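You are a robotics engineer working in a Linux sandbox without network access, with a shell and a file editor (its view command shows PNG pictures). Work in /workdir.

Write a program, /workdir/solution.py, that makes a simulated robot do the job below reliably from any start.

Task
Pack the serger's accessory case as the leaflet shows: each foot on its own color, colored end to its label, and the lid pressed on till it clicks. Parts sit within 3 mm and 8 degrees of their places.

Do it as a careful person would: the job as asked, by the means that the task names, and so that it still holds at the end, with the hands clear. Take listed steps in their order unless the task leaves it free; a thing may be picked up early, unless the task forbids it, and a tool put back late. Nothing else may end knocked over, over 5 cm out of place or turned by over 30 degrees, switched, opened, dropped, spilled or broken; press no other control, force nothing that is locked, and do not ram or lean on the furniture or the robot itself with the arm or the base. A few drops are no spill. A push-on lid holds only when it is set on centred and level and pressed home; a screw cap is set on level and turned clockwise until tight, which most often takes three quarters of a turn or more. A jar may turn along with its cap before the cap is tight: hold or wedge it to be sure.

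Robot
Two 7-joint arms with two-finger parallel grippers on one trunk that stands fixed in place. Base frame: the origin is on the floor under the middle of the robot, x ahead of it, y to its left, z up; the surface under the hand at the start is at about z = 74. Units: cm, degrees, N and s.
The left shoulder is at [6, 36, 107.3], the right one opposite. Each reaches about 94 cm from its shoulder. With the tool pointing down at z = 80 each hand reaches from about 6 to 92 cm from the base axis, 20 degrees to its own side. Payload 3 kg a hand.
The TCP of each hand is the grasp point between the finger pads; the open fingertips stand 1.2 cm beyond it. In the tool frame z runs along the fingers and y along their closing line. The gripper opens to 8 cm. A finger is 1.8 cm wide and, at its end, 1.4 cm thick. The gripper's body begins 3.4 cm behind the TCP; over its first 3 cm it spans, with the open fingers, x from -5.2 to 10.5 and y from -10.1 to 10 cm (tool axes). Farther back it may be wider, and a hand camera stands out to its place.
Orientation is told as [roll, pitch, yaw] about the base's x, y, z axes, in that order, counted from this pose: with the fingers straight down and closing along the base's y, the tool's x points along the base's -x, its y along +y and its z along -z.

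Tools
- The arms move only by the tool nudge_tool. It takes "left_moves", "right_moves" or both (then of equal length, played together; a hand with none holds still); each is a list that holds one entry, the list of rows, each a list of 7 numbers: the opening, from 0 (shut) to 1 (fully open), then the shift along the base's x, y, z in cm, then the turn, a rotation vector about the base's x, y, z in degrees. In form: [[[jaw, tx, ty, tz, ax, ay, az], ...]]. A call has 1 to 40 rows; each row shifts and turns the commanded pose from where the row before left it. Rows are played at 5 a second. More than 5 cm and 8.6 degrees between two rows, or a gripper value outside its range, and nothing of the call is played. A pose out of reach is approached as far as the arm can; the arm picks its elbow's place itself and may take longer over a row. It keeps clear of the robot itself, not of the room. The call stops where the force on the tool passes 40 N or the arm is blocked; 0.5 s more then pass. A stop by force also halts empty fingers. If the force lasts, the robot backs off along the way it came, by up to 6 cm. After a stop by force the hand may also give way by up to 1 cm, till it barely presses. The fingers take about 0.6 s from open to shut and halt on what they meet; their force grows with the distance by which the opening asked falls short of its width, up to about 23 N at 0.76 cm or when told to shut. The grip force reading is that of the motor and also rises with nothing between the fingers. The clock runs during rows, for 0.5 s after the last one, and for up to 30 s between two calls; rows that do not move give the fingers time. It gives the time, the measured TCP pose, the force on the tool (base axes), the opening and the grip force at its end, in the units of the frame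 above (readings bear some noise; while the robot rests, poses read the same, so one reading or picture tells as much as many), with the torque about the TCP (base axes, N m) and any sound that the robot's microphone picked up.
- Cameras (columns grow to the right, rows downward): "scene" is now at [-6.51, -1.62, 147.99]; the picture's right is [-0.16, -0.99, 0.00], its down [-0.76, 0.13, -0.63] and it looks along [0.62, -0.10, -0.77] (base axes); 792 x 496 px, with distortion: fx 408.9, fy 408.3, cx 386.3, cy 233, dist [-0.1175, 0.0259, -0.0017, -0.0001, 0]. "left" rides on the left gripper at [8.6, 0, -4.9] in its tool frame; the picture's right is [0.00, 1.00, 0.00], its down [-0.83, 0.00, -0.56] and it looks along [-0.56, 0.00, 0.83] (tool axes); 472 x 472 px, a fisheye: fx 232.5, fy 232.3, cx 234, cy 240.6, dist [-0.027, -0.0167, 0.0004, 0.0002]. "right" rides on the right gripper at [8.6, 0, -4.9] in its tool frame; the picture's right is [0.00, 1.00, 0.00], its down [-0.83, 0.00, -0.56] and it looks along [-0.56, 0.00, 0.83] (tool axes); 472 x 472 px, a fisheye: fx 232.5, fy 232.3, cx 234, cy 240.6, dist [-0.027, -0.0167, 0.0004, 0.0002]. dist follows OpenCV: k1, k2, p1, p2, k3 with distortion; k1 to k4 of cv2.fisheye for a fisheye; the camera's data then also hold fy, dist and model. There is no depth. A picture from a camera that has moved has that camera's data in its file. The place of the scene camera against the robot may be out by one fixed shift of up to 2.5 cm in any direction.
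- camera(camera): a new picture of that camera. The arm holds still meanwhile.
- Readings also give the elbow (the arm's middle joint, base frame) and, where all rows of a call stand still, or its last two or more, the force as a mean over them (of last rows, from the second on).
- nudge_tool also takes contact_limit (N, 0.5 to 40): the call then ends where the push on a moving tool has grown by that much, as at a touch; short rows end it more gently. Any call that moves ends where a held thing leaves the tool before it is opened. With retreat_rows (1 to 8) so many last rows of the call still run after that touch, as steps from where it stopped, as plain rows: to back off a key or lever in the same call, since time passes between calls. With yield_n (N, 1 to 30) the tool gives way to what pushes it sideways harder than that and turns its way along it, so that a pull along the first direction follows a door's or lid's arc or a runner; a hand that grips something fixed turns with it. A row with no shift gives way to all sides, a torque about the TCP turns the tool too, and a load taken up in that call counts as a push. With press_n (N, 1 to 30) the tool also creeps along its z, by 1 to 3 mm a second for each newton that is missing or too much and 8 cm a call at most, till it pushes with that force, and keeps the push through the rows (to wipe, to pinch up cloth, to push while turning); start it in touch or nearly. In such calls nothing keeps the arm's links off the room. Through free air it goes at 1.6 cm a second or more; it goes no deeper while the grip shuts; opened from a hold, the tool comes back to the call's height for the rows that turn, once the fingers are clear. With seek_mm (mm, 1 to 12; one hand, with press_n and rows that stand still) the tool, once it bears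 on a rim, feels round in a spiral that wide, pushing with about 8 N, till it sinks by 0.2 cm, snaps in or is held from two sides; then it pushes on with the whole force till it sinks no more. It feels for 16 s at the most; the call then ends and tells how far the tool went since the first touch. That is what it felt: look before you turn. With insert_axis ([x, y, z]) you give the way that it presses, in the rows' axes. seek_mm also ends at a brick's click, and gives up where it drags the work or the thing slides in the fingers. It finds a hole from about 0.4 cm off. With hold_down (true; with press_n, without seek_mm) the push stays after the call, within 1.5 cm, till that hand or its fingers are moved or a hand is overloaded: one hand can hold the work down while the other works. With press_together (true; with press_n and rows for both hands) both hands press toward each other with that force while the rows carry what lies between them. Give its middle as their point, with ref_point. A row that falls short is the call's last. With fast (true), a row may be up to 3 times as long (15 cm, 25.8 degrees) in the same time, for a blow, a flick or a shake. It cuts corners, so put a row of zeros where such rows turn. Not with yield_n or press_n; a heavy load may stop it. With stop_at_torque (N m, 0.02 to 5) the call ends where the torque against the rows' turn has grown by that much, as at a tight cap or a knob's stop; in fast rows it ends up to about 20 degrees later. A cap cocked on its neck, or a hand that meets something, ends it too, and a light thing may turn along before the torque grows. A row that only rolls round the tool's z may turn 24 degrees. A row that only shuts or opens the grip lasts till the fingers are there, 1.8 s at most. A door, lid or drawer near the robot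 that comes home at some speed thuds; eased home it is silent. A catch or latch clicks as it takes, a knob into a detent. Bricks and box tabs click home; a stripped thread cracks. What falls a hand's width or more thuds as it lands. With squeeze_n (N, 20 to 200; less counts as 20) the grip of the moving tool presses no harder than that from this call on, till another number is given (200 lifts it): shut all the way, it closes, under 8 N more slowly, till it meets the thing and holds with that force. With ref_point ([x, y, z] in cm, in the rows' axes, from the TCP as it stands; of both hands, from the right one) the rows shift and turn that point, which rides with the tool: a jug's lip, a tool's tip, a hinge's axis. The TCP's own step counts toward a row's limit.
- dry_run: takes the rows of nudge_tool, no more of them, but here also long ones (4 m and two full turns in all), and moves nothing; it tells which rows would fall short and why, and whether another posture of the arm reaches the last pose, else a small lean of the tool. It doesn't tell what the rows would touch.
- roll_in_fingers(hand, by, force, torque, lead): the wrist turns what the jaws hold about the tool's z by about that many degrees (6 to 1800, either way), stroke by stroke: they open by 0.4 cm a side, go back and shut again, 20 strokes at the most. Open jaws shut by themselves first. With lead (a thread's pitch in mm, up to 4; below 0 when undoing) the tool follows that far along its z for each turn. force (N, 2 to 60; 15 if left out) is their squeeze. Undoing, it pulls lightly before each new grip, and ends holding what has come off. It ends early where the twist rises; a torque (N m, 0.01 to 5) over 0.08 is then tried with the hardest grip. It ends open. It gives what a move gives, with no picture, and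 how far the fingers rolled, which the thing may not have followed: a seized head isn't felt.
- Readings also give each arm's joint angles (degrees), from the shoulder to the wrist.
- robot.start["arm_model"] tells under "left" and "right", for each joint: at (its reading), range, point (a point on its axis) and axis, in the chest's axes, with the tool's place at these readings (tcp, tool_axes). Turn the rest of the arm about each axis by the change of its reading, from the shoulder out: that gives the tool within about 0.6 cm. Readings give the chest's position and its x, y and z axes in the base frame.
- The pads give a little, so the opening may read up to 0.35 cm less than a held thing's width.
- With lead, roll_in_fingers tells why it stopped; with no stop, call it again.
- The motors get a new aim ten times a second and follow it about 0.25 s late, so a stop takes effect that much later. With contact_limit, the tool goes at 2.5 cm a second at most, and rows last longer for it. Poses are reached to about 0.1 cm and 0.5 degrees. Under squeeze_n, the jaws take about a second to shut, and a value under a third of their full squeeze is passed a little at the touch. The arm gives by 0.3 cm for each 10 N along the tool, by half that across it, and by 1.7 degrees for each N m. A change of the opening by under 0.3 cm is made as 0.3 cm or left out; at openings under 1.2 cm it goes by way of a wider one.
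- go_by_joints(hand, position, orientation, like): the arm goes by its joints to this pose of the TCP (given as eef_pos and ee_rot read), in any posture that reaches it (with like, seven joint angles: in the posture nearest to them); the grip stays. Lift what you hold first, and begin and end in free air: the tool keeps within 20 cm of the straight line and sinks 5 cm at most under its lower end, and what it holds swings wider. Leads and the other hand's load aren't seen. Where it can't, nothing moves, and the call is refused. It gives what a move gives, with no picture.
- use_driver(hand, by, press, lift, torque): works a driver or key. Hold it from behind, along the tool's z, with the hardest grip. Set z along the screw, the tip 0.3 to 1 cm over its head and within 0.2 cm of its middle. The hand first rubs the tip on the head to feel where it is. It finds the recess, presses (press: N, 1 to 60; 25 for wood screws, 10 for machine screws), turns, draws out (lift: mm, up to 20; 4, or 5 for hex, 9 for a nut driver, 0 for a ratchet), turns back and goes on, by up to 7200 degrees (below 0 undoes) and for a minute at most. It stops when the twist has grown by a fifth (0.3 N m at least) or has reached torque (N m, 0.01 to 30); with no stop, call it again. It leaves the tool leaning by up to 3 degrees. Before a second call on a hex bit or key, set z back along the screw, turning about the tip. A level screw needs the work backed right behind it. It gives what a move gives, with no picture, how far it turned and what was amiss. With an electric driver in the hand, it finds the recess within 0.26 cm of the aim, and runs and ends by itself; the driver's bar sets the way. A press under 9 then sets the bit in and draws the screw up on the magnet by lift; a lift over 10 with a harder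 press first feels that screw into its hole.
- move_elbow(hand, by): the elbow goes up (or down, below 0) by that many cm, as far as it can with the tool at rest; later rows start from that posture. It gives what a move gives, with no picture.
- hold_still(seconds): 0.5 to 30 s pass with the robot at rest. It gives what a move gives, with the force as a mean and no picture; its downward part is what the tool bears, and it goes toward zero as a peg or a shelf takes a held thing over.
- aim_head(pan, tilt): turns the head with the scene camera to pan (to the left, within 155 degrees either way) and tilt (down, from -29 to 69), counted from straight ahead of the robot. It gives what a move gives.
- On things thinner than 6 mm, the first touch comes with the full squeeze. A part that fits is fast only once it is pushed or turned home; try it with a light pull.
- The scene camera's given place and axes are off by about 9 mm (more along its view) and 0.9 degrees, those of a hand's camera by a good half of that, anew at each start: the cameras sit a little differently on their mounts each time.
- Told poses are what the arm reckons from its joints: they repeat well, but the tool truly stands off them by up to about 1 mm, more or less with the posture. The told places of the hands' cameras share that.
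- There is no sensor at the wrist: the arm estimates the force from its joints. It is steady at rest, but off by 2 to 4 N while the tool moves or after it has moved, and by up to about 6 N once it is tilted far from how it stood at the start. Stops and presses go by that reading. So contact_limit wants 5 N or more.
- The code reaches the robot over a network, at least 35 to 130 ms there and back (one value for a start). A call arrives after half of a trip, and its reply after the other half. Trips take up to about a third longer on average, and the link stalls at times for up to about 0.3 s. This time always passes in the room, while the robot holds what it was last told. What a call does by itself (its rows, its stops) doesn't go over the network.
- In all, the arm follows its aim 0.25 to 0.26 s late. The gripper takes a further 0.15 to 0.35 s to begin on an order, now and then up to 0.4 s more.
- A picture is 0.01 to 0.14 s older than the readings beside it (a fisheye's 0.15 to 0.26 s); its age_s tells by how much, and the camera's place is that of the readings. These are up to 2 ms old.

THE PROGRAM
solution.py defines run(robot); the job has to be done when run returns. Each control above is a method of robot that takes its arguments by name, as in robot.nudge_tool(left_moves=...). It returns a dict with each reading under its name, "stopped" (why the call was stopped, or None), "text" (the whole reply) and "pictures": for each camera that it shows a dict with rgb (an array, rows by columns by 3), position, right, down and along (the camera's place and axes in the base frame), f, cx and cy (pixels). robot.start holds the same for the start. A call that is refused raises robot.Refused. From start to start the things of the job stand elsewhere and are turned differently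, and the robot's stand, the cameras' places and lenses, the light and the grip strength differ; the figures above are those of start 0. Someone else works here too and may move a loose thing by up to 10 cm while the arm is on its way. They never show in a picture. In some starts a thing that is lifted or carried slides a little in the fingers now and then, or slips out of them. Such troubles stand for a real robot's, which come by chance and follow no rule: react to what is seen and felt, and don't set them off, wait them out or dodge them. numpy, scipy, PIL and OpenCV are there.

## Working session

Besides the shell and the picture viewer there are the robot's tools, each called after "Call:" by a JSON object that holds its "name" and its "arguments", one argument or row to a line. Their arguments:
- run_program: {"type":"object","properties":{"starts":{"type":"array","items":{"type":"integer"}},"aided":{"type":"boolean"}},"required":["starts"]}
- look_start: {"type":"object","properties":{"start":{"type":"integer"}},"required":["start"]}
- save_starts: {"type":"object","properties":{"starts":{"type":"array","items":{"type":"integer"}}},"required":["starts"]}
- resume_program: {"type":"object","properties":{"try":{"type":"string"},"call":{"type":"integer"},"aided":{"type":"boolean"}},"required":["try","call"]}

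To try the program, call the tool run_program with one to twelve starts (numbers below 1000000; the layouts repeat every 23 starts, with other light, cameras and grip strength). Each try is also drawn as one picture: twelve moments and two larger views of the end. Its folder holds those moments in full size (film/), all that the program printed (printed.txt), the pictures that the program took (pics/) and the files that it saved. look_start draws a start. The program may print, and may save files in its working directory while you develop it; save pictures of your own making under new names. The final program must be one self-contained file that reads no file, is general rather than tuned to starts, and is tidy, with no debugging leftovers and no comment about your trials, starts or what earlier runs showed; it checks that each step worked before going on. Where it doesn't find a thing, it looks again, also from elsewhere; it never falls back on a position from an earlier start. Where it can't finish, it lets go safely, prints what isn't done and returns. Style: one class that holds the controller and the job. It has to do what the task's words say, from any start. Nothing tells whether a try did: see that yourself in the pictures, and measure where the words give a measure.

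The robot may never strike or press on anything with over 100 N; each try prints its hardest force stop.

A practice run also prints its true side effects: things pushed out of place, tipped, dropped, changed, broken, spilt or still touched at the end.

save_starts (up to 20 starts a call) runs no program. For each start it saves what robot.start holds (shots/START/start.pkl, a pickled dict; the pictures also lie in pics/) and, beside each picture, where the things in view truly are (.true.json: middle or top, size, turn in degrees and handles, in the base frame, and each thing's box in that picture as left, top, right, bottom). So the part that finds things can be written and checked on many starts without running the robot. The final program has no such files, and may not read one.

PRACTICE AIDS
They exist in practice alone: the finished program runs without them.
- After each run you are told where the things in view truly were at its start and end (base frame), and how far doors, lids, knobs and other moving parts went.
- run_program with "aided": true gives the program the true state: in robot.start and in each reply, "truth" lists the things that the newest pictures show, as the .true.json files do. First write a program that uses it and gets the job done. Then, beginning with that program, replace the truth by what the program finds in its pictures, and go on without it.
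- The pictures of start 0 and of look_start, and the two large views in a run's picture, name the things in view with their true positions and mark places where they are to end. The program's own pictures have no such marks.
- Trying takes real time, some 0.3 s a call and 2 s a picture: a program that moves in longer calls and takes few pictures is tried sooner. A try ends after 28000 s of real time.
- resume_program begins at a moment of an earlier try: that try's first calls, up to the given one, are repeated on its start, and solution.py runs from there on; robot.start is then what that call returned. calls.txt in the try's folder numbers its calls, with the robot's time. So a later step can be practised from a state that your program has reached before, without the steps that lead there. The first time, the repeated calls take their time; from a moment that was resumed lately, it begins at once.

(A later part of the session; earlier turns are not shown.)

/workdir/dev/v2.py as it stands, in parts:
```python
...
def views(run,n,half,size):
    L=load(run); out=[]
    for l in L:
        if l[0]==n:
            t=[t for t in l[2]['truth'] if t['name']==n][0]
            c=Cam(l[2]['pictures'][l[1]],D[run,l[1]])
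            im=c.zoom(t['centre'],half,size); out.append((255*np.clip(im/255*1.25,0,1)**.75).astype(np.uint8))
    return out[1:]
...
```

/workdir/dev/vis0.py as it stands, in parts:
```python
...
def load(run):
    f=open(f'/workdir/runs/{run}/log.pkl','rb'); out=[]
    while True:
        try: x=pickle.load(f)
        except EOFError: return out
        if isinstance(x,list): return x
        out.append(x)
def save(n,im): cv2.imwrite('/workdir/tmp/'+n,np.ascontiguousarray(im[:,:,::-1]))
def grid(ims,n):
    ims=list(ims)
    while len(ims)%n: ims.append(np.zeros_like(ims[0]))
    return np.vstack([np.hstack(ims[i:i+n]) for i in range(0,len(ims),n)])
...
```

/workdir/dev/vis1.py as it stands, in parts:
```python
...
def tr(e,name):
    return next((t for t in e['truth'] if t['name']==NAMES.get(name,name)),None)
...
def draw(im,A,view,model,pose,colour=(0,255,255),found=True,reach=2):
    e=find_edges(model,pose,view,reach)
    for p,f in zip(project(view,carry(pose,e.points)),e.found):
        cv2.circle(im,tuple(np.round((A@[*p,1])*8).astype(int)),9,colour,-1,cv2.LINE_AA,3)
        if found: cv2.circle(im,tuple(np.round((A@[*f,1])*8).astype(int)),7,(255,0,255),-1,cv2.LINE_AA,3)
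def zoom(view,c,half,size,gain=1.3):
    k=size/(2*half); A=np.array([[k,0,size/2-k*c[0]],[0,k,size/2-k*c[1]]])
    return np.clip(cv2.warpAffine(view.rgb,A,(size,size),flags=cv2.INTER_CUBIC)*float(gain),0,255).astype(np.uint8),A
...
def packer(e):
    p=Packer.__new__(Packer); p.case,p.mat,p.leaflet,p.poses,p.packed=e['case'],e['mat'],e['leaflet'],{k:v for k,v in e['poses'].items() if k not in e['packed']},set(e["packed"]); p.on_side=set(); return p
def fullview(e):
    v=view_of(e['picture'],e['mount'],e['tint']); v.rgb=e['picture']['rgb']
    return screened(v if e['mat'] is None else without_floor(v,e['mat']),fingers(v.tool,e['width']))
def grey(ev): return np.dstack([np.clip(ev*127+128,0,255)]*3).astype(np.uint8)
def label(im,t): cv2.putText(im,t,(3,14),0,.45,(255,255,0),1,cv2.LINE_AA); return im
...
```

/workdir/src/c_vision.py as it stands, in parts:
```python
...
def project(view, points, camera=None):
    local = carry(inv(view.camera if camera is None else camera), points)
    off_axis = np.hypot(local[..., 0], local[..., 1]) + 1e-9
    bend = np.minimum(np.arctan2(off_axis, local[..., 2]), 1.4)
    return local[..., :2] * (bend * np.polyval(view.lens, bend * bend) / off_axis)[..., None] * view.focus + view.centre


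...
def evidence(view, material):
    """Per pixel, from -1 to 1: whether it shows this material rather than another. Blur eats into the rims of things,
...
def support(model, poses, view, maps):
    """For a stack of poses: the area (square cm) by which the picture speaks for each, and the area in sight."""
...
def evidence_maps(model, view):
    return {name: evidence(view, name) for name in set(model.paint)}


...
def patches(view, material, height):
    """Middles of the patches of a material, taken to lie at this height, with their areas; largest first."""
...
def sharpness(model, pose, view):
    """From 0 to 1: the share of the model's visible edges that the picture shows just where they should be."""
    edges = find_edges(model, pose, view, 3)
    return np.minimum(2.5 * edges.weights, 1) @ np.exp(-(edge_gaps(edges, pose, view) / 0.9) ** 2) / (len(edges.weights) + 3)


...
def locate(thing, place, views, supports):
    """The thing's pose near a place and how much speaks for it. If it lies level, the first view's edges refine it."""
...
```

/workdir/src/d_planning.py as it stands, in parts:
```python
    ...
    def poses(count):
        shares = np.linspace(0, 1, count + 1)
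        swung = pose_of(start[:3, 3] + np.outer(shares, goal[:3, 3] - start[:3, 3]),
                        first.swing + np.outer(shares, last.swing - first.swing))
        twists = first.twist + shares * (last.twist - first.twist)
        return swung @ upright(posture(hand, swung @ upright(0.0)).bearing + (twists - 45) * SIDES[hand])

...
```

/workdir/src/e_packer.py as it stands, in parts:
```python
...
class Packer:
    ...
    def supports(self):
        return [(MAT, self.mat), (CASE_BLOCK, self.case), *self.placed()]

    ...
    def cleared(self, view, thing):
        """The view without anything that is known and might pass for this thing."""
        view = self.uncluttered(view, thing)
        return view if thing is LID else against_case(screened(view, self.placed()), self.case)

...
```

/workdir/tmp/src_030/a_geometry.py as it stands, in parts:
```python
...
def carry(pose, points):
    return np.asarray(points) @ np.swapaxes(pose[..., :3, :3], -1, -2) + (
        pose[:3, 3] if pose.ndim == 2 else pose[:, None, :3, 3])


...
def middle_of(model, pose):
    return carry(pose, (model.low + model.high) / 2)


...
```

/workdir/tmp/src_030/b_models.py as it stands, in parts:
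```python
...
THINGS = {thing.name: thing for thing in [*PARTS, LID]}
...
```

```bash
cd /workdir && cat src/a_geometry.py src/b_models.py; cat dev/vis1.py; cat dev/tail.py
```

```text
"""Packs the serger's accessory case and presses its lid on.

Everything is found in the hand cameras' pictures. Lengths are in cm, angles in degrees, and a pose is a
4 x 4 matrix in the base frame.
"""
from contextlib import suppress
from functools import lru_cache
from itertools import islice, product
from types import SimpleNamespace as Record

import cv2
import numpy as np
from numpy.linalg import inv, norm
from scipy.spatial import ConvexHull
from scipy.spatial.transform import Rotation

# ---------------------------------------------------------------------------------------------- geometry

X, Y, Z = np.eye(3)


def unit(vector):
    return vector / (norm(vector, axis=-1, keepdims=True) + 1e-12)


def altered(record, **changes):
    return Record(**{**vars(record), **changes})


def pose_of(place=(0, 0, 0), turn=(0, 0, 0)):
    """Poses from places and rotation vectors; either may be a stack."""
    place, turn = np.broadcast_arrays(np.asarray(place, float), np.asarray(turn, float))
    pose = np.zeros(place.shape[:-1] + (4, 4))
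    pose[..., :3, :3] = Rotation.from_rotvec(turn.copy(), degrees=True).as_matrix()
    pose[..., :3, 3], pose[..., 3, 3] = place, 1
    return pose


def pose_from_axes(x, y, z, place):
    return np.vstack([np.column_stack([x, y, z, place]), [0, 0, 0, 1]])


def moved(pose, shift=(0, 0, 0), turn=(0, 0, 0)):
    """The pose, shifted and turned about its own origin, both in base axes."""
    return pose_of(pose[..., :3, 3] + shift, turn) @ pose_of(-pose[..., :3, 3]) @ pose


def change(old, new):
    """The shift and the turn that take one pose to another."""
    turn = Rotation.from_matrix(new[..., :3, :3] @ np.swapaxes(old[..., :3, :3], -1, -2))
    return new[..., :3, 3] - old[..., :3, 3], turn.as_rotvec(degrees=True)


def carry(pose, points):
    return np.asarray(points) @ np.swapaxes(pose[..., :3, :3], -1, -2) + (
        pose[:3, 3] if pose.ndim == 2 else pose[:, None, :3, 3])


def heading(vector):
    return np.degrees(np.arctan2(vector[..., 1], vector[..., 0]))


def angle(a, b):
    return np.degrees(np.arccos(np.clip((unit(a) * unit(b)).sum(-1), -1, 1)))


def turn_between(a, b):
    """The shortest turn that takes one direction to another."""
    return unit(np.cross(a, b)) * angle(a, b)[..., None]


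def combinations(*choices):
    return np.array(list(product(*choices)), float).T


def box(material, xs, ys, zs):
    """A solid: its material and two rings of corners. A single number is a half width."""
    xs, ys, zs = [(-span, span) if np.isscalar(span) else span for span in (xs, ys, zs)]
    ring = [(xs[0], ys[0]), (xs[1], ys[0]), (xs[1], ys[1]), (xs[0], ys[1])]
    return material, np.array([[(x, y, z) for x, y in ring] for z in zs], float)


def slab(material, *ends):
    """A solid between two level rectangles, each given as (xs, ys, z)."""
    return material, np.array([box(material, xs, ys, (z, z))[1][0] for xs, ys, z in ends])


def cone(material, axis, centre, span, radii, sides=12):
    turns = np.arange(sides) * 2 * np.pi / sides
    ring = np.outer(np.cos(turns), np.roll(axis, 1)) + np.outer(np.sin(turns), np.roll(axis, 2))
    return material, np.array([centre + axis * end + ring * radius for end, radius in zip(span, radii)])


def shape(*solids, spacing=0.2):
    """A model made of convex solids, with points spread along their edges and over their faces."""
    planes, edges, tangents, skin = [], [], [], []
    for index, (_, rings) in enumerate(solids):
        hull = ConvexHull(rings.reshape(-1, 3))
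        planes.append(np.unique(hull.equations.round(5) + 0.0, axis=0))
        for a, b in zip(np.vstack([*rings, rings[0]]), np.vstack([*np.roll(rings, 1, axis=1), rings[1]])):
            count = int(norm(b - a) / spacing + 0.7)
            edges += [a + (b - a) * (i + 0.5) / count for i in range(count)]
            tangents += [unit(b - a)] * count
        for (a, b, c), plane in zip(hull.points[hull.simplices], hull.equations):
            area = norm(np.cross(b - a, c - a)) / 2
            count = int(area / (1.6 * spacing) ** 2) + 1
            shares = (np.outer(np.arange(count), (0.7549, 0.5698)) + 1 / 3) % 1
            shares = np.where(shares.sum(1, keepdims=True) > 1, 1 - shares, shares)
            skin += [(*point, *plane[:3] * area / count, index) for point in a + shares @ [b - a, c - a]]
    single = np.unique(np.round(np.array(edges) / 0.05 + 0.013), axis=0, return_index=True)[1]
    counts = [len(faces) for faces in planes]
    corners, skin = np.vstack([rings.reshape(-1, 3) for _, rings in solids]), np.array(skin)
    model = Record(solids=solids, planes=np.vstack(planes), first=np.cumsum([0] + counts[:-1]),
                   owner=np.repeat(range(len(solids)), counts), materials=np.array([m for m, _ in solids]),
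                   edges=np.array(edges)[single], tangents=np.array(tangents)[single], corners=corners,
                   low=corners.min(0), high=corners.max(0), exposure={})
    outside = clearance(model, np.eye(4), skin[:, :3] + 0.005 * unit(skin[:, 3:6])) > 0
    skin = skin[outside]
    model.skin, model.facets, model.paint = skin[:, :3], skin[:, 3:6], model.materials[skin[:, 6].astype(int)]
    return model


def middle_of(model, pose):
    return carry(pose, (model.low + model.high) / 2)


def cast(model, pose, eyes, rays):
    """For each ray from its eye: how far it goes to the model (inf if it misses), and the face it meets."""
    normals = model.planes[:, :3] @ pose[:3, :3].T
    slope = normals @ rays.T + 1e-12
    reach = -(normals @ np.atleast_2d(eyes - pose[:3, 3]).T + model.planes[:, 3:]) / slope
    entering = np.where(slope < 0, reach, -np.inf)
    enter = np.maximum.reduceat(entering, model.first)
    leave = np.minimum.reduceat(np.where(slope > 0, reach, np.inf), model.first)
    enter[(enter > leave) | (enter < 0)] = np.inf
    return enter.min(0), np.where(model.owner[:, None] == enter.argmin(0), entering, -np.inf).argmax(0)


def clearance(model, pose, points):
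    """How far points lie outside the model, face by face (below 0 inside it)."""
    heights = carry(inv(pose), points) @ model.planes[:, :3].T + model.planes[:, 3]
    return np.maximum.reduceat(heights, model.first, axis=-1).min(-1)


def exposed(model, direction):
    """Which of the model's face points can be seen from a direction in its own axes."""
    if direction not in model.exposure:
        way = unit(np.array(direction, float))
        model.exposure[direction] = cast(model, np.eye(4), model.skin + 200 * way, -way[None])[0] > 199.8
    return model.exposure[direction]


def ground_under(supports, points):
    """The height of the table, or of the highest support, under each point."""
    heights = np.full(points.shape[:-1], TABLE_TOP)
    for model, pose in supports:
        over = (abs(carry(inv(pose), points)[..., :2]) < model.high[:2]).all(-1)
        heights[over] = np.maximum(heights[over], pose[2, 3] + model.high[2])
    return heights


def is_low(pose):
    """Whether a thing lies on the table or the mat, rather than on the case or in the air."""
    return pose[2, 3] < TABLE_TOP + 1.5


def settled(model, poses, supports):
    """The poses, raised or lowered till the model touches what is under it."""
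    points = carry(poses, model.edges[::3])
    gaps = (points[..., 2] - ground_under(supports, points)).min(-1)
    return moved(poses, np.multiply.outer(max(model.low[2], 0) - gaps, Z))

# ------------------------------------------------------------------------------------------------ models

TABLE_TOP = 74.0
MAT = shape(box('mat', 15, 38, (0, 0.9)), spacing=1.0)
FOOT_COLOURS = ['red', 'blue', 'yellow', 'green', 'purple', 'orange']
FOOT_PLACES = dict(zip(FOOT_COLOURS, np.linspace(-9.5, 9.5, 6)))
RECESSES = [((-10.6, -5.9), (0.55, 3.15)), ((-5.9, -3.7), (1.16, 2.54)), ((-1.19, 4.81), (0.95, 2.75)),
            ((7.48, 9.58), (0.8, 2.9)), ((-10.6, -3.6), (4.65, 6.05)), ((-3.6, -0.8), (4.35, 6.35)),
            ((2.53, 8.13), (4.65, 6.05)), ((8.13, 9.53), (4.05, 6.65))]
CASE = shape(box('wood', 12.35, 7.77, (0, 1.2)), box('wood', 11.8, 7.2, (1.2, 1.99)),
             *[box('felt', xs, ys, (1.99, 2)) for xs, ys in RECESSES],
             *[box(colour, (x - 1, x + 1), (-5.27, -0.67), (1.99, 2)) for colour, x in FOOT_PLACES.items()],
             *[box('white', (x - 1.71, x + 1.71), (-6.78, -5.56), (1.99, 2)) for x in FOOT_PLACES.values()], spacing=0.4)


def foot(colour, top, trim):
    """A presser foot along x: a steel sole, the coloured block at -x and two walls that end in steel."""
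    solids = [box('steel', 2.18, 0.87, (0.05, 0.22)), box(colour, (-2.09, -0.35), 0.87, (0.22, top))]
    for side in (-1, 1):
        solids += [box(colour, (-0.35, 0.85), (0.61 * side, 0.89 * side), (0.22, 1.04)),
                   box('steel', (0.85, 2.07), (0.57 * side, 0.83 * side), (0.22, 1.19))]
    trims = {'wheel': [cone('steel', Z, X * -1.27, (top, top + 0.32), (0.48, 0.48))],
             'roller': [box('steel', (-1.45, -1.0), 0.65, (top, top + 0.16))],
             'wires': [box('steel', (-1.87, -0.47), ys, (top, top + 0.07)) for ys in ((-0.33, -0.23), (0.23, 0.33))]}
    model = shape(*solids, *trims[trim])
    model.paint = np.where(model.skin[:, 2] < 0.06, 'sole', model.paint)
    return model


def part(name, model, mark, seat, turn=0, **special):
    """A part with the material that marks it and its pose in the case. Its grips are places along it, best first; its
    rests are the rolls at which it can lie, each with the doubt about it; its spins are turns that leave it alike.
    Where a part on its side looks much the same, the jaws' reading tells the two apart. Pressed into its seat, it may
    stand proud by a little."""
    usual = Record(name=name, model=model, outline=model, mark=mark, seat=pose_of(seat, Z * turn), depth=0.5, proud=0.2,
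                   hover=3.2, grips=(0, 0.3, -0.3), grip_height=0.75, tilt=12, spins=(0,), least_worth=1.2,
                   rests=[(0, 0), (90, 0.3), (-90, 0.3), (180, 1)], upright_widths=(0, 8))
    return altered(usual, **special)


THIMBLE = shape(*[cone('brass', Z, 0, span, radii) for span, radii in [
    ((0, 0.3), (0.98, 0.86)), ((0.3, 1.77), (0.86, 0.75)), ((1.77, 2.08), (0.75, 0.53)), ((2.08, 2.2), (0.53, 0.15))]])
NEEDLE_CASE = shape(box('pink', 2.85, 0.76, (0.08, 1.45)))
OIL = shape(box('cream', (-3.28, 1.08), 1.15, (0.08, 1.65)), box('print', (-2.57, 0.44), 0.8, (1.65, 1.7)),
            cone('red', X, Z * 0.85, (1.08, 1.98), (0.56, 0.56)), cone('red', X, Z * 0.85, (1.98, 3.35), (0.33, 0.17)))
INSERTER = shape(box('gloss', (-3.4, 2.22), 0.6, (0, 1.22)), box('gloss', (2.22, 3.38), 1.17, (0, 1.38)),
                 *[box('dot', (2.66, 2.94), ys, (1.38, 1.4)) for ys in ((-0.54, -0.26), (0.26, 0.54))])
BRUSH = shape(box('white', (-4.8, 2.25), 0.59, (0, 1.21)), box('steel', (2.25, 3.14), 0.72, (0, 1.25)),
              box('black', (3.14, 4.76), 0.84, (0.03, 1.16)))

# In the leaflet's order.
PARTS = [part(name + ' foot', foot(colour, top, trim), colour, (FOOT_PLACES[colour], -2.97, 1.5), 90)
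         for name, colour, top, trim in [('piping', 'yellow', 1.34, 'wires'), ('elastic', 'blue', 1.22, 'roller'),
                                         ('blind hem', 'red', 1.18, 'wheel'), ('cording', 'orange', 1.47, 'wires'),
                                         ('ruffle', 'purple', 1.38, 'roller'), ('beading', 'green', 1.3, 'wheel')]] + [
    part('thimble', THIMBLE, 'brass', (8.53, 1.85, 1.5), 90, grips=(0,), spins=range(0, 360, 30), rests=[(0, 0), (96, -0.25)],
         upright_widths=(0, 1.71)),
    part('needle case', NEEDLE_CASE, 'pink', (1.81, 1.85, 1.5), grips=(0, 0.4, -0.4, 1.7, -1.7), spins=(0, 180),
         rests=[(0, 0), (90, 9)], upright_widths=(1.47, 8)),
    part('oil bottle', OIL, 'cream', (-7.15, 1.85, 1.5), grips=(-0.45, -1.2, -2.2)),
    part('needle inserter', INSERTER, 'gloss', (6.03, 5.35, 1.5), grips=(0.3, -0.3, 0.8, -1.2, -2.3), least_worth=2.5,
         rests=[(0, 0), (90, 0.3), (-90, 0.3), (180, 0.3)]),
    part('looper brush', BRUSH, 'white', (-5.7, 5.35, 1.5), grips=(0.9, 0.3, -1, -2.4, -3.5, 3.6), proud=0.12,
         least_worth=2.5, rests=[(0, 0), (90, 0.3)])]

FINGER = shape(box('black', 0.9, (0, 1.4), (-0.5, 1.22)), slab('steel', (1.1, (2.0, 3.3), -2.2), (0.9, (0.3, 1.4), -0.5)),
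               box('steel', 1.1, (1.6, 3.3), (-3.4, -2.2)), spacing=0.4)
HAND = shape(box('hand', 2.4, 10.1, (-10.5, -3.4)), box('hand', (-5.2, -2.4), 2, (-7.8, -3.8)),
             box('hand', (7.5, 11), 1.5, (-7.8, -4.3)), box('hand', (2.4, 7.5), 1.5, (-9, -7)),
             cone('hand', Z, 0, (-26, -10.5), (4.5, 4.5)), cone('hand', Z, 0, (-16, -12), (10, 10)), spacing=1.3)
KNOB = box('knob', 2.72, 0.75, (3.6, 5.57))
LID = part('lid', shape(box('clear', 12.15, 7.55, (0, 3.6)), KNOB, spacing=0.5), 'knob', (0, 0, 1.2), outline=shape(KNOB),
           depth=0.8, proud=0.32, hover=4.2, grips=(0,), grip_height=4.3, tilt=2, spins=(0, 180), least_worth=18,
           rests=[(0, 0)])
THINGS = {thing.name: thing for thing in [*PARTS, LID]}
CASE_BLOCK = shape(box('wood', 12.35, 7.77, (0, 2)), spacing=1.0)
LEAFLET = shape(slab('white', ((0, 19.3), 21, 0), ((9.5, 9.8), 21, 26.5)), spacing=1.0)
LEAFLET_FOOT = shape(slab('white', ((0, 0.1), 21, 0), ((1.1, 1.2), 21, 3)), box('bare', (-2.5, 0), 24, (-0.01, 0)),
                     box('bare', (0, 5), (-25, -22), (-0.01, 0)), box('bare', (0, 5), (22, 25), (-0.01, 0)), spacing=0.6)
# Round the mat: the corners of the work area, which begins at the table's edge, what lies beyond it on either side,
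# and every place where the leaflet might stand.
WORK_AREA = np.array([(-41.5, -46), (30, 60)])
SURROUNDS = shape(box('bare', 60, (62, 70), (0, 80)), box('bare', 60, (-70, -44), (0, 8)), spacing=10)
LEAFLET_ROW = shape(slab('white', ((17, 37), 45, 0), ((26.5, 27.5), 45, 26.5)), spacing=10)


@lru_cache(maxsize=2)
def case_with(names):
    """The case with these parts in their seats."""
    parts = [(material, carry(THINGS[name].seat, rings)) for name in names for material, rings in THINGS[name].model.solids]
    return shape(*CASE.solids, *parts, spacing=0.4)


def fingers(tool, opening):
    return [(FINGER, tool @ pose_of(turn=Z * turn) @ pose_of(Y * opening / 2)) for turn in (0, 180)]

exec(open('/workdir/dev/vis0.py').read())
def newview(e):
    v=view_of(e['picture'],e['mount'],e['tint']); rgb=e['picture']['rgb']
    v=screened(v,fingers(v.tool,e['width'])); v.rgb=rgb; return v
NAMES={'lid':'accessory case lid','case':'accessory case'}
def tr(e,name):
    return next((t for t in e['truth'] if t['name']==NAMES.get(name,name)),None)
def others(e,name=None):
    poses={**e['poses'],**{n:e['case']@THINGS[n].seat for n in e['packed']}}
    return [(THINGS[n].outline,p) for n,p in poses.items() if n!=name]
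def draw(im,A,view,model,pose,colour=(0,255,255),found=True,reach=2):
    e=find_edges(model,pose,view,reach)
    for p,f in zip(project(view,carry(pose,e.points)),e.found):
        cv2.circle(im,tuple(np.round((A@[*p,1])*8).astype(int)),9,colour,-1,cv2.LINE_AA,3)
        if found: cv2.circle(im,tuple(np.round((A@[*f,1])*8).astype(int)),7,(255,0,255),-1,cv2.LINE_AA,3)
def zoom(view,c,half,size,gain=1.3):
    k=size/(2*half); A=np.array([[k,0,size/2-k*c[0]],[0,k,size/2-k*c[1]]])
    return np.clip(cv2.warpAffine(view.rgb,A,(size,size),flags=cv2.INTER_CUBIC)*float(gain),0,255).astype(np.uint8),A
import json
def picview(run,name,mount,tint):
    p=json.load(open(f'/workdir/runs/{run}/pics/{name}.json')); p['rgb']=cv2.imread(f'/workdir/runs/{run}/pics/{name}.png')[:,:,::-1].copy()
    m=moved(MOUNT,mount[:3],mount[3:]); v=view_of(p,m,np.array(tint)); v=screened(v,fingers(v.tool,8)); v.rgb=p['rgb']; return v
def packer(e):
    p=Packer.__new__(Packer); p.case,p.mat,p.leaflet,p.poses,p.packed=e['case'],e['mat'],e['leaflet'],{k:v for k,v in e['poses'].items() if k not in e['packed']},set(e["packed"]); p.on_side=set(); return p
def fullview(e):
    v=view_of(e['picture'],e['mount'],e['tint']); v.rgb=e['picture']['rgb']
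    return screened(v if e['mat'] is None else without_floor(v,e['mat']),fingers(v.tool,e['width']))
def grey(ev): return np.dstack([np.clip(ev*127+128,0,255)]*3).astype(np.uint8)
def label(im,t): cv2.putText(im,t,(3,14),0,.45,(255,255,0),1,cv2.LINE_AA); return im
def surveys(L):
    out=[];cur=[]
    for i,e in enumerate(L):
        if 'survey' in e['where'][:1]: cur.append(i)
        if len(cur)==len(SURVEY) or (cur and 'survey' not in e['where'][:1]): out.append(cur); cur=[]
    return out
def agreement(model, pose, views):
    total, area = np.sum([support(model, pose[None], view, evidence_maps(model, view)) for view in views], (0, 2))
    return total / (area + 1)


# ---- development tracing
import pickle as _pickle, time as _time, sys as _sys, traceback as _tb
np.set_printoptions(precision=2, suppress=True, linewidth=200)
_LOG, _TRUTH, _TROUBLES = [], {}, []
EMPTY_CASE = Record(name='case', model=CASE)
_NAMES = {'lid': 'accessory case lid', 'case': 'accessory case'}
_OUT, _PKL = open('trace.txt', 'w'), open('log.pkl', 'wb')
import resource as _res


def _say(*a): print(*a, file=_OUT, flush=True)


def _true(name):
    return _TRUTH.get(_NAMES.get(name, name))


def _err(thing, pose):
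    t = _true(thing.name)
    if not t: return ''
    e = (carry(pose, (thing.model.low * (1, 1, 0) + thing.model.high) / 2) - t['centre']) @ pose_of(turn=Z * heading(pose[:3, 0]))[:3, :3]
    dy = (heading(pose[:3, 0]) - t['yaw'] - (90 if 'foot' in thing.name else 0) + 180) % 360 - 180
    if len(getattr(thing, 'spins', ())) > 1: dy = (dy + 90) % 180 - 90
    return 'err %s dyaw %.1f tilt %.1f/%d' % (e, 0 if thing.name == 'thimble' else dy, angle(pose[:3, 2], Z), t['tilt'])


class _Robot:
    def __init__(s, r): s.r, s.start, s.Refused, s.n, s.t, s.elbow, s.thing = r, r.start, r.Refused, 0, 0, 0, None
    def __getattr__(s, name):
        def call(**kw):
            reply = getattr(s.r, name)(**kw); s.n += 1; s.t = reply.get('time', s.t)
            if name == 'camera':
                s.picture = reply['pictures']; s.truth = reply.get('truth', [])
                for t in s.truth:
                    o = _TRUTH.get(t['name'])
                    if o and norm(np.subtract(o['centre'], t['centre'])) > 0.25 and t['name'] != _NAMES.get(getattr(s, 'thing', 0), getattr(s, 'thing', 0)):
                        _say('      MOVED', t['name'], o['centre'], '->', t['centre'], o['yaw'], t['yaw'], t['tilt'])
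                    _TRUTH[t['name']] = t
            if name == 'nudge_tool':
                s.elbow = max(s.elbow, reply['left_elbow'][1])
                if reply['stopped'] and 'as much as was asked' not in reply['stopped'] or reply.get('heard') or 'short' in reply['text']:
                    _say('      !', s.n, (reply['stopped'] or '')[:85], reply.get('heard'), [l[:160] for l in reply['text'].split('\n') if 'short' in l])
            if name == 'go_by_joints': _say('      joints', kw['hand'], np.round(s.last[kw['hand'] + '_joint angles']), '->', np.round(reply[kw['hand'] + '_joint angles']), np.round(np.subtract(reply[kw['hand'] + '_eef_pos'], kw['position']), 2), reply[kw['hand'] + '_ee_rot'], reply['stopped'])
            if name == 'nudge_tool': s.last = reply
            if name == 'dry_run' and 'fall short' in reply['text']: _say('      dry:', reply['text'][:170].replace('\n', ' '))
            return reply
        return call


def _trace(name, after=None):
    inner = getattr(Packer, name)
    def outer(s, *a, **kw):
        t0 = _time.process_time()
        try: result = inner(s, *a, **kw)
        except Exception as e:
            if not hasattr(e, 'told'):
                e.told = 1; _say('%4d %5.0fs %s TROUBLE in %s: %s' % (s.robot.n, s.robot.t, s.hand[0], name, e)); _TROUBLES.append('%s: %s' % (getattr(s.robot, 'thing', ''), e))
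            raise
        text = after(s, result, *a, **kw) if after else ''
        if text is not None: _say('%4d %5.0fs %s %s %s (%.1fs)' % (s.robot.n, s.robot.t, s.hand[0], name, text, _time.process_time() - t0))
        return result
    setattr(Packer, name, outer)


def _looked(s, view):
    f, names = _sys._getframe(2), []
    while f and len(names) < 3:
        if f.f_code.co_name not in ('outer', '<listcomp>', '<lambda>', 'look_at', 'look', 'look_two_ways', 'look_into_case', '_named'): names.append(f.f_code.co_name)
        f = f.f_back
    _LOG.append(dict(call=s.robot.n, where=names, hand=s.hand, picture=s.robot.picture[s.hand], truth=s.robot.truth, mount=s.arm.mount, tint=s.arm.tint,
                     width=s.width(), case=s.case, mat=s.mat, leaflet=s.leaflet, poses=dict(s.poses), packed=list(s.packed), thing=getattr(s.robot, 'thing', None),
                     held=s.load and s.load.held, joints=s.reading[s.hand + '_joint angles']))
    _pickle.dump(_LOG[-1], _PKL); _PKL.flush(); _LOG[-1]['picture'] = None


def _planned(s, p, thing):
    if p is None: return 'NO PLAN'
    pose = s.poses[thing.name]
    if p.held is None: return 'SLIDE at %s by %s pitch %.0f str %.1f' % (carry(inv(pose), p.grasp[:3, 3]), (p.goal - p.grasp)[:2, 3], np.degrees(np.arcsin(p.grasp[2, 0])), posture(p.hand, p.grasp).stretch)
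    a, b = posture(p.hand, p.grasp), posture(p.hand, p.goal); ax = abs(p.held[1, :3]).argmax()
    return '%s ax%d skew %.0f pitch %.0f roll %.0f open %.1f/%.1f str %.1f tw %.0f -> %s pitch %.0f tw %.0f' % (
        'direct' if p.direct else 'RELOC', ax, min(angle(pose[:3, ax], p.grasp[:3, 1]), angle(-pose[:3, ax], p.grasp[:3, 1])) * (thing.name != 'thimble'),
        np.degrees(np.arcsin(p.grasp[2, 0])), np.degrees(np.arcsin(p.grasp[2, 1])), p.opening, p.width, a.stretch, a.twist, (p.goal @ p.held)[:2, 3].round(), np.degrees(np.arcsin(p.goal[2, 0])), b.twist)


def _measured(s, goal):
    if goal is None: return 'CASE LOST'
    d = np.r_[change(np.eye(4), inv(_LOG[-1]['held']) @ s.load.held)]
    return 'held change %s %s; goal %s; case %s' % (d, _err(s.load.thing, s.tool() @ s.load.held), np.r_[change(moved(s.tool(), -s.load.thing.hover * Z), goal)][[0, 1, 2, 5]], _err(EMPTY_CASE, s.case))


_trace('picture', _looked)
_trace('get_bearings', lambda s, r: 'case %s mat %s' % (_err(EMPTY_CASE, s.case) or s.case[:3, 3], s.mat[:3, 3]))
_trace('calibrate_camera', lambda s, r: '%s tint %s %s' % (np.r_[change(MOUNT, s.arm.mount)], s.arm.tint, _err(EMPTY_CASE, s.case)))
_trace('survey', lambda s, r: 'mat %s leaflet %s true %s' % (s.mat[:3, 3], None if s.leaflet is None else carry(s.leaflet, X * 9.65), (_true('accessory case leaflet') or {}).get('centre')))
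_trace('note', lambda s, r, thing, g: '%s %s' % (thing.name, g and 'w %.1f at %s %s' % (g.worth, g.pose[:3, 3].round(1), _err(thing, g.pose))))
_trace('sight', lambda s, r, thing, views: None if r else thing.name + ' NOT THERE')
_trace('choose_plan', _planned)
_set_jaws = Packer.set_jaws
def _jaws(s, opening):
    _set_jaws(s, opening)
    if not opening: _say('      shut', s.width())
Packer.set_jaws = _jaws
_trace('pick', lambda s, r, p: 'width %.2f/%.2f' % (s.width(), p.width))
_trace('measure_load', _measured)
_trace('press', lambda s, r, goal, h: 'to %.2f: z %.2f F %.1f' % (h, r, s.push()))
_trace('check_seat', lambda s, r, thing, views: '%s %s %s distinct %s off %s' % (thing.name, bool(r.seated), _err(thing, s.seat(thing)), r.distinct, np.r_[change(np.eye(4), inv(s.seat(thing)) @ r.pose)].round(1) if not r.seated else ''))
for _n in ('hunt', 'find_case_again'): _trace(_n)
_trace('let_go', lambda s, r, play: None)
_trace('glide', lambda s, r, goal, *a, **k: None if r else 'stopped %s from goal F %.1f' % ((s.tool() - goal)[:3, 3], s.push()))
for _n in ('set_down', 'travel', 'approach', 'lower_into_seat', 'bring_over_seat', 'look_into_case', 'take_stock', 'attempt', 'set_up', 'inspect', 'get_clear', 'withdraw'): _trace(_n, lambda *a, **k: None)
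_attempt = Packer.attempt
def _named(s, thing):
    s.robot.thing = thing.name; _say('--', thing.name, 'failures', s.failures)
    return _attempt(s, thing)
Packer.attempt = _named


def run(robot):
    r = _Robot(robot)
    try:
        Packer(r).do_job()
    except Exception:
        _tb.print_exc(file=_sys.stdout)
    print('END time %.0f calls %d pictures %d cpu %.0f mem %d troubles %d %s' % (r.t, r.n, len(_LOG), _time.process_time(), _res.getrusage(0).ru_maxrss // 1024, len(_TROUBLES), '; '.join(dict.fromkeys(_TROUBLES))[:300]))
```

```bash
cd /workdir && cat dev/vis0.py | head -30; grep -n "NOT THERE" runs/030_start*/trace.txt | awk -F: '{print $1}' | sort | uniq -c; sed -n '/-- piping/,/-- elastic/p' runs/030_start81/trace.txt | cut -c1-190 | head -50
```

```text
import glob,pickle,time,sys
for _f in sorted(glob.glob('/workdir/src/[a-e]_*.py')): exec(compile(open(_f).read(),_f,'exec'))
np.set_printoptions(precision=3,suppress=True,linewidth=170)
def load(run):
    f=open(f'/workdir/runs/{run}/log.pkl','rb'); out=[]
    while True:
        try: x=pickle.load(f)
        except EOFError: return out
        if isinstance(x,list): return x
        out.append(x)
def save(n,im): cv2.imwrite('/workdir/tmp/'+n,np.ascontiguousarray(im[:,:,::-1]))
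def grid(ims,n):
    ims=list(ims)
    while len(ims)%n: ims.append(np.zeros_like(ims[0]))
    return np.vstack([np.hstack(ims[i:i+n]) for i in range(0,len(ims),n)])
def tool_pose(r,h):
    p=np.eye(4); p[:3,:3]=Rotation.from_euler('xyz',r[h+'_ee_rot'],degrees=True).as_matrix()@np.diag([-1.,1,-1]); p[:3,3]=r[h+'_eef_pos']; return p
def truth_pose(t): return pose_of([*t['centre'][:2],t['foot_top_z'][0]],[0,0,t['yaw']])
def truths(L):
    T={}
    for l in L:
        for t in l[2]['truth']: T.setdefault(t['name'],t)
    return T
def crop(view,centre,half,size,model=None,pose=None,found=False,gain=1):
    """magnified picture around a point with the model's visible edges"""
    c=project(view,np.array([centre]))[0]; k=size/(2*half)
    A=np.array([[k,0,size/2-k*c[0]],[0,k,size/2-k*c[1]]]); im=cv2.warpAffine(view.rgb,A,(size,size),flags=cv2.INTER_CUBIC)
    im=np.clip(im*float(gain),0,255).astype(np.uint8)
    if model is not None:
        e=find_edges(model,pose,view,2)
      2 runs/030_start77/trace.txt
      7 runs/030_start81/trace.txt
     10 runs/030_start86/trace.txt
      1 runs/030_start87/trace.txt
     12 runs/030_start91/trace.txt
-- piping foot failures 0
      joints right [ -4. -29. -21. 153. -12.  54. -16.] -> [ -6. -28. -19. 153. -11.  54. -17.] [0.04 0.01 0.05] [0.0, 0.0, 0.1] None
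  63   142s l choose_plan RELOC ax0 skew 1 pitch -15 roll -5 open 6.9/4.4 str 68.2 tw 21 -> [67. 32.] pitch -19 tw -115 (0.9s)
  67   149s l note piping foot w 2.1 at [86.  38.2 75.1] err [0.11 0.14 0.17] dyaw -1.2 tilt 6.4/0 (0.0s)
  68   149s l choose_plan RELOC ax0 skew 3 pitch -16 roll 1 open 6.8/4.4 str 67.2 tw 28 -> [70. 28.] pitch -10 tw 109 (0.9s)
  70   155s l sight piping foot NOT THERE (1.7s)
  74   162s l note piping foot w 3.5 at [86.  38.1 74.9] err [ 0.09  0.06 -0.01] dyaw -3.4 tilt 0.3/0 (0.0s)
  74   162s l hunt  (1.4s)
-- piping foot failures 0
  75   162s l choose_plan RELOC ax0 skew 0 pitch -14 roll 0 open 6.8/4.4 str 67.8 tw 26 -> [70. 28.] pitch -14 tw 110 (1.0s)
  79   171s l note piping foot w 2.7 at [85.9 38.2 74.9] err [0.18 0.13 0.01] dyaw -3.6 tilt 2.1/0 (0.0s)
  80   171s l choose_plan RELOC ax0 skew 0 pitch -14 roll -0 open 6.8/4.4 str 67.9 tw 26 -> [70. 28.] pitch -16 tw 111 (0.9s)
      MOVED ruffle foot [92.9, 35.9, 75.3] -> [101.0, 30.9, 74.8] 46.0 47.0 0
  82   176s l sight piping foot NOT THERE (1.6s)
  86   183s l note piping foot w 2.3 at [85.8 38.3 75.4] err [0.12 0.22 0.47] dyaw -0.1 tilt 13.1/0 (0.0s)
  86   183s l hunt  (1.3s)
-- piping foot failures 0
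  87   183s l choose_plan RELOC ax1 skew 5 pitch 6 roll 0 open 4.3/1.8 str 71.3 tw -57 -> [73. 24.] pitch -6 tw 56 (0.9s)
  91   191s l note piping foot w 3.0 at [86.  38.1 75. ] err [0.08 0.05 0.1 ] dyaw -0.8 tilt 5.3/0 (0.0s)
  92   191s l choose_plan RELOC ax0 skew 2 pitch -14 roll -0 open 6.8/4.4 str 67.8 tw 28 -> [70. 28.] pitch -9 tw 109 (0.9s)
  94   195s l sight piping foot NOT THERE (1.6s)
  98   202s l note piping foot w 3.6 at [85.9 38.  75. ] err [0.   0.05 0.09] dyaw -3.2 tilt 4.6/0 (0.0s)
  98   202s l hunt  (1.4s)
-- piping foot failures 0
  99   202s l choose_plan RELOC ax0 skew 2 pitch -14 roll -0 open 6.8/4.4 str 67.9 tw 26 -> [67. 32.] pitch -18 tw -115 (0.9s)
 103   211s l note piping foot w 2.5 at [85.9 38.2 74.9] err [0.22 0.13 0.02] dyaw -4.3 tilt 2.7/0 (0.0s)
 104   211s l choose_plan RELOC ax0 skew 1 pitch -14 roll -1 open 6.8/4.4 str 68.1 tw 25 -> [70. 28.] pitch -13 tw 110 (0.8s)
 106   217s l sight piping foot NOT THERE (1.5s)
 110   224s l note piping foot w 2.2 at [85.8 38.3 75.3] err [0.12 0.24 0.42] dyaw 0.9 tilt 12.1/0 (0.0s)
 110   224s l hunt  (1.4s)
-- piping foot failures 0
 111   224s l choose_plan RELOC ax1 skew 0 pitch 13 roll 0 open 4.2/1.8 str 70.8 tw -55 -> [70. 28.] pitch 1 tw 16 (0.9s)
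 115   232s l note piping foot w 3.1 at [86.  38.1 75. ] err [0.07 0.07 0.13] dyaw 0.5 tilt 5.2/0 (0.0s)
 116   232s l choose_plan RELOC ax0 skew 3 pitch -13 roll 0 open 6.9/4.4 str 67.8 tw 31 -> [70. 28.] pitch -9 tw 109 (0.8s)
 118   236s l sight piping foot NOT THERE (1.7s)
 122   243s l note piping foot w 3.4 at [85.9 38.  75. ] err [-0.01  0.11  0.11] dyaw 2.8 tilt 3.7/0 (0.0s)
 122   243s l hunt  (1.4s)
-- piping foot failures 0
 123   243s l choose_plan RELOC ax1 skew 0 pitch 7 roll 2 open 4.2/1.8 str 70.6 tw -55 -> [70. 28.] pitch 4 tw 17 (0.9s)
 127   251s l note piping foot w 3.0 at [86.  38.1 75. ] err [0.09 0.07 0.09] dyaw -1.4 tilt 4.1/0 (0.0s)
 128   251s l choose_plan RELOC ax0 skew 2 pitch -14 roll -0 open 6.8/4.4 str 67.9 tw 28 -> [70. 28.] pitch -10 tw 109 (0.9s)
 130   255s l sight piping foot NOT THERE (1.6s)
 134   262s l note piping foot w 3.7 at [85.8 38.2 75.2] err [0.07 0.16 0.29] dyaw -1.2 tilt 8.8/0 (0.0s)
 134   262s l hunt  (1.4s)
-- piping foot failures 0
 135   262s l choose_plan RELOC ax0 skew 5 pitch -12 roll 2 open 6.8/4.4 str 68.0 tw 29 -> [67. 32.] pitch -17 tw -115 (1.0s)
 139   271s l note piping foot w 2.5 at [86.  38.2 74.9] err [0.2  0.12 0.04] dyaw -4.8 tilt 4.7/0 (0.0s)
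 140   271s l choose_plan RELOC ax1 skew 16 pitch -21 roll -1 open 5.5/1.8 str 68.0 tw 105 -> [46. -8.] pitch -25 tw -93 (0.9s)
 142   275s l note piping foot w 2.3 at [85.9 38.2 75. ] err [0.19 0.16 0.12] dyaw -4.8 tilt 5.3/0 (0.0s)
 143   275s l choose_plan RELOC ax0 skew 0 pitch -15 roll -5 open 6.9/4.4 str 68.1 tw 24 -> [70. 28.] pitch -17 tw 111 (0.9s)
```

```bash
cd /workdir && cat > tmp/nt1.py <<'EOF'
exec(open('/workdir/dev/vis1.py').read())
cases=[('030_start81',70),('030_start81',82),('030_start91',275),('030_start86',446),('030_start86',183),('030_start87',95)]
import re
ims=[]
for run,call in cases:
    L=load(run); i=min(range(len(L)),key=lambda i:abs(L[i]['call']-call)); e=L[i]
    thing=THINGS[e['thing']]; p=packer(e); v=p.cleared(fullview(e),thing)
    pose=e['poses'][thing.name]; t=tr(e,thing.name)
    c=project(v,carry(pose,[(0,0,0.6)]))[0]
    im,A=zoom(v,c,70,250,1.0); draw(im,A,v,thing.model,pose,found=False)
    ev=evidence(v,thing.mark); ev=cv2.warpAffine(grey(ev),A,(250,250))
    s=support(thing.model,pose[None],v,evidence_maps(thing.model,v))
    print(run,e['call'],thing.name,'support',s,'sharp',sharpness(thing.model,pose,v),c,t and t['centre'],pose[:3,3])
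    ims+= [label(cv2.resize(v.rgb,(250,250),interpolation=cv2.INTER_AREA),f'{run[4:]} {call}'),im,ev]
save('nt1.png',grid(ims,6))
EOF
OMP_NUM_THREADS=1 python3 tmp/nt1.py
```

```text
030_start81 70 piping foot support (array([-1.278]), array([9.314])) sharp 0.3755976463492871 [236.884 248.412] [86.0, 38.0, 75.6] [85.963 38.166 75.073]
030_start81 82 piping foot support (array([-0.651]), array([9.359])) sharp 0.24820557556815895 [236.461 250.89 ] [86.0, 38.0, 75.6] [85.896 38.213 74.908]
030_start91 275 blind hem foot support (array([0.055]), array([8.681])) sharp 0.2459279565500602 [229.311 190.817] [87.9, 28.7, 74.7] [88.064 28.849 74.   ]
030_start86 446 looper brush support (array([-1.188]), array([11.682])) sharp 0.2630526736704397 [238.101 257.636] [45.8, -7.9, 74.7] [46.329 -7.269 74.84 ]
030_start86 183 cording foot support (array([0.112]), array([9.208])) sharp 0.2510142925288617 [232.363 263.486] [67.2, 15.8, 75.7] [67.439 15.694 74.891]
030_start87 95 elastic foot support (array([-6.097]), array([8.709])) sharp 0.22271321868050478 [232.48  259.156] [63.2, 29.5, 75.6] [56.825 35.879 75.04 ]
```

View /workdir/tmp/nt1.png

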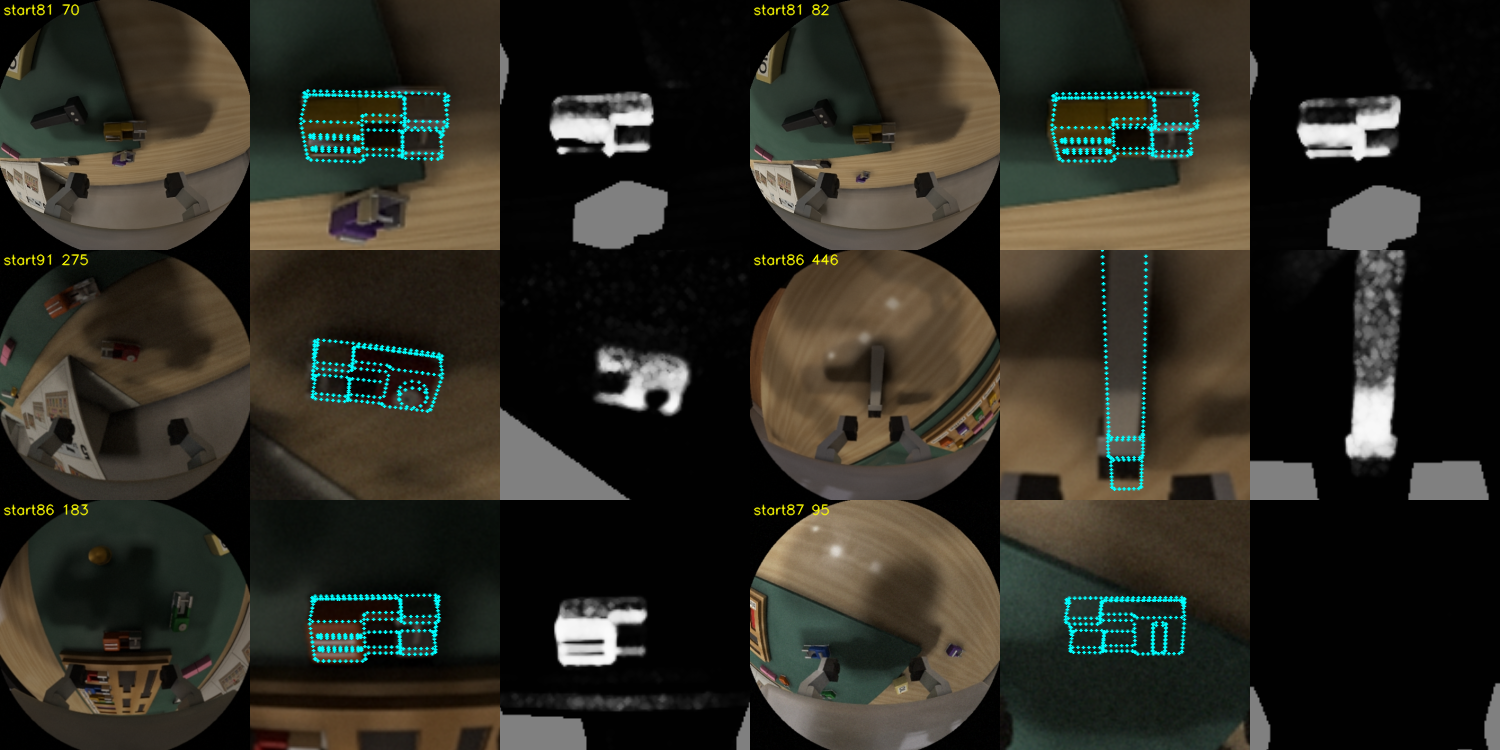

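```bash
cd /workdir && cat dev/bench2.py; ls runs | tr '\n' ' '; du -sh runs
```

```text
"""approach benchmark"""
exec(open('/workdir/dev/bench.py').read().split("def do(")[0])
def approaches(L):
    out=[];i=0
    while i<len(L)-1:
        a,b=L[i],L[i+1]
        if a['where'][0]=='approach' and b['where'][0]=='approach' and a['thing']==b['thing'] and a['hand']==b['hand'] and b['call']-a['call']<=4: out.append((a,b)); i+=2
        else: i+=1
    return out
ONLY=[a[2:] for a in sys.argv[1:] if a.startswith('--')]
def do(run):
    L=load(run); out=[]; rows=[]
    for a,b in approaches(L):
        th=THINGS[a['thing']]
        if ONLY and not any(o in th.name for o in ONLY): continue
        p=packer(a); va,vb=fullview(a),fullview(b); ta,tb=tr(a,th.name),tr(b,th.name)
        if not ta: continue
        got=[]; note=p.note
        p.note=lambda t,g:(got.append(g),note(t,g))[1]
        shifted=not tb or norm(np.subtract(ta['centre'],tb['centre']))>.3
        ok1=p.sight(th,[va]); x1=err(th,p.poses[th.name],ta)
        ok2=ok1 and p.sight(th,[va,vb]); x=err(th,p.poses[th.name],ta)
        oncase=(abs(carry(inv(a['case']),ta['centre'])[:2])<(13,8.5)).all()
        if ok2==shifted or (ok2 and bad(x)): out.append('%s %d %s ok %s %s moved %s%s w %s | %s | %s'%(run[4:],a['call'],th.name,ok1,ok2,shifted,' ONCASE'*int(oncase),np.round([g.worth for g in got],1),show(x1),show(x)))
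        if ok2 and not shifted: rows.append((th.name,ta['tilt'],*x[0],*x[1:3],got[-1].worth,oncase))
    return '\n'.join(out),rows
if __name__=='__main__':
    runs=[a for a in sys.argv[1:] if a[0]!='-'] or DATA; R=[]
    with Pool(2) as p:
        for r,rows in p.imap(do,runs):
            R+=rows
            if r: print(r,flush=True)
    for n in THINGS:
        x=np.array([r[2:8] for r in R if r[0]==n and r[1]<2 and not r[8]])
        if len(x): print('%-16s %2d mean %s sd %s minw %.1f'%(n,len(x),x.mean(0).round(2),x.std(0).round(2),x[:,5].min()))
002_start1 004_start0 005_start0 006_start0 006_start13 006_start4 006_start7 006_start9 007_start0 008_start0 009_start1 009_start12 009_start16 009_start2 009_start20 009_start22 009_start4 009_start6 009_start8 009_start9 010_start0 011_start0 011_start2 012_start0 013_start0 014_start0 015_start0 016_start0 016_start2 016_start3 016_start5 017_start1 017_start10 017_start11 017_start13 017_start22 017_start4 017_start7 017_start9 018_start0 018_start1 018_start10 018_start2 018_start3 018_start4 018_start5 018_start6 018_start7 018_start8 019_start12 019_start13 019_start14 019_start15 019_start16 019_start17 019_start18 019_start19 019_start20 019_start21 019_start22 019_start9 020_start12 021_start46 021_start47 021_start48 021_start51 021_start52 021_start54 021_start56 021_start57 021_start65 021_start66 022_start46 023_start49 023_start50 023_start53 023_start55 023_start58 023_start59 023_start61 023_start68 024_start50 025_start58 026_start49 027_start59 028_start50 029_start58 030_start70 030_start73 030_start77 030_start78 030_start81 030_start82 030_start83 030_start86 030_start87 030_start88 030_start90 030_start91 031_start83 032_start83 033_start83 14G	runs
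```

```bash
cd /workdir && cat > tmp/nt2.py <<'EOF'
"""per-view support ratios in approach sequences"""
exec(open('/workdir/dev/bench.py').read().split("def do(")[0])
def seqs(L):
    out=[];i=0
    while i<len(L):
        if L[i]['where'][0]=='approach':
            j=i+1
            while j<len(L) and j<i+3 and L[j]['where'][0]=='approach' and L[j]['thing']==L[i]['thing'] and L[j]['hand']==L[i]['hand'] and L[j]['call']-L[j-1]['call']<=5: j+=1
            out.append(L[i:j]); i=j
        else: i+=1
    return out
def do(run):
    L=load(run); rows=[]
    for s in seqs(L):
        if len(s)<2: continue
        a=s[0]; th=THINGS[a['thing']]
        if th.name not in a['poses']: continue
        p=packer(a); views=[p.cleared(fullview(e),th) for e in s]; ts=[tr(e,th.name) for e in s]
        pose=p.poses[th.name]
        for n in range(2,len(s)+1):
            vs=views[:n]
            mark = carry(pose, th.model.skin[th.model.paint == th.mark].mean(0))
            near = [place for place, area in patches(vs[0], th.mark, mark[2]) if area > 0.4 and norm(place - mark) < 3.5]
            g=locate(th,near[0] if near else mark,vs,p.supports())
            sup=[np.array(support(th.model,g.pose[None],v,evidence_maps(th.model,v)))[:,0] for v in vs]
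            sh=[sharpness(th.outline,g.pose,v) for v in vs]
            t=ts[n-1]; off=99 if not t else norm((middle_of(th.model,g.pose)-t['centre'])[:2])
            rows.append((run,s[n-1]['call'],th.name,n,off,g.worth,sup,sh)); pose=g.pose
    return rows
if __name__=='__main__':
    R=[]
    with Pool(2) as p:
        for rows in p.imap(do,sys.argv[1:]): R+=rows
    pickle.dump(R,open('/workdir/tmp/nt2.pkl','wb')); print(len(R))
EOF
time OMP_NUM_THREADS=1 timeout 570 python3 tmp/nt2.py $(ls runs | grep 030_)
```

```text
481
real	5m58.253s
user	10m51.565s
sys	0m3.601s
```

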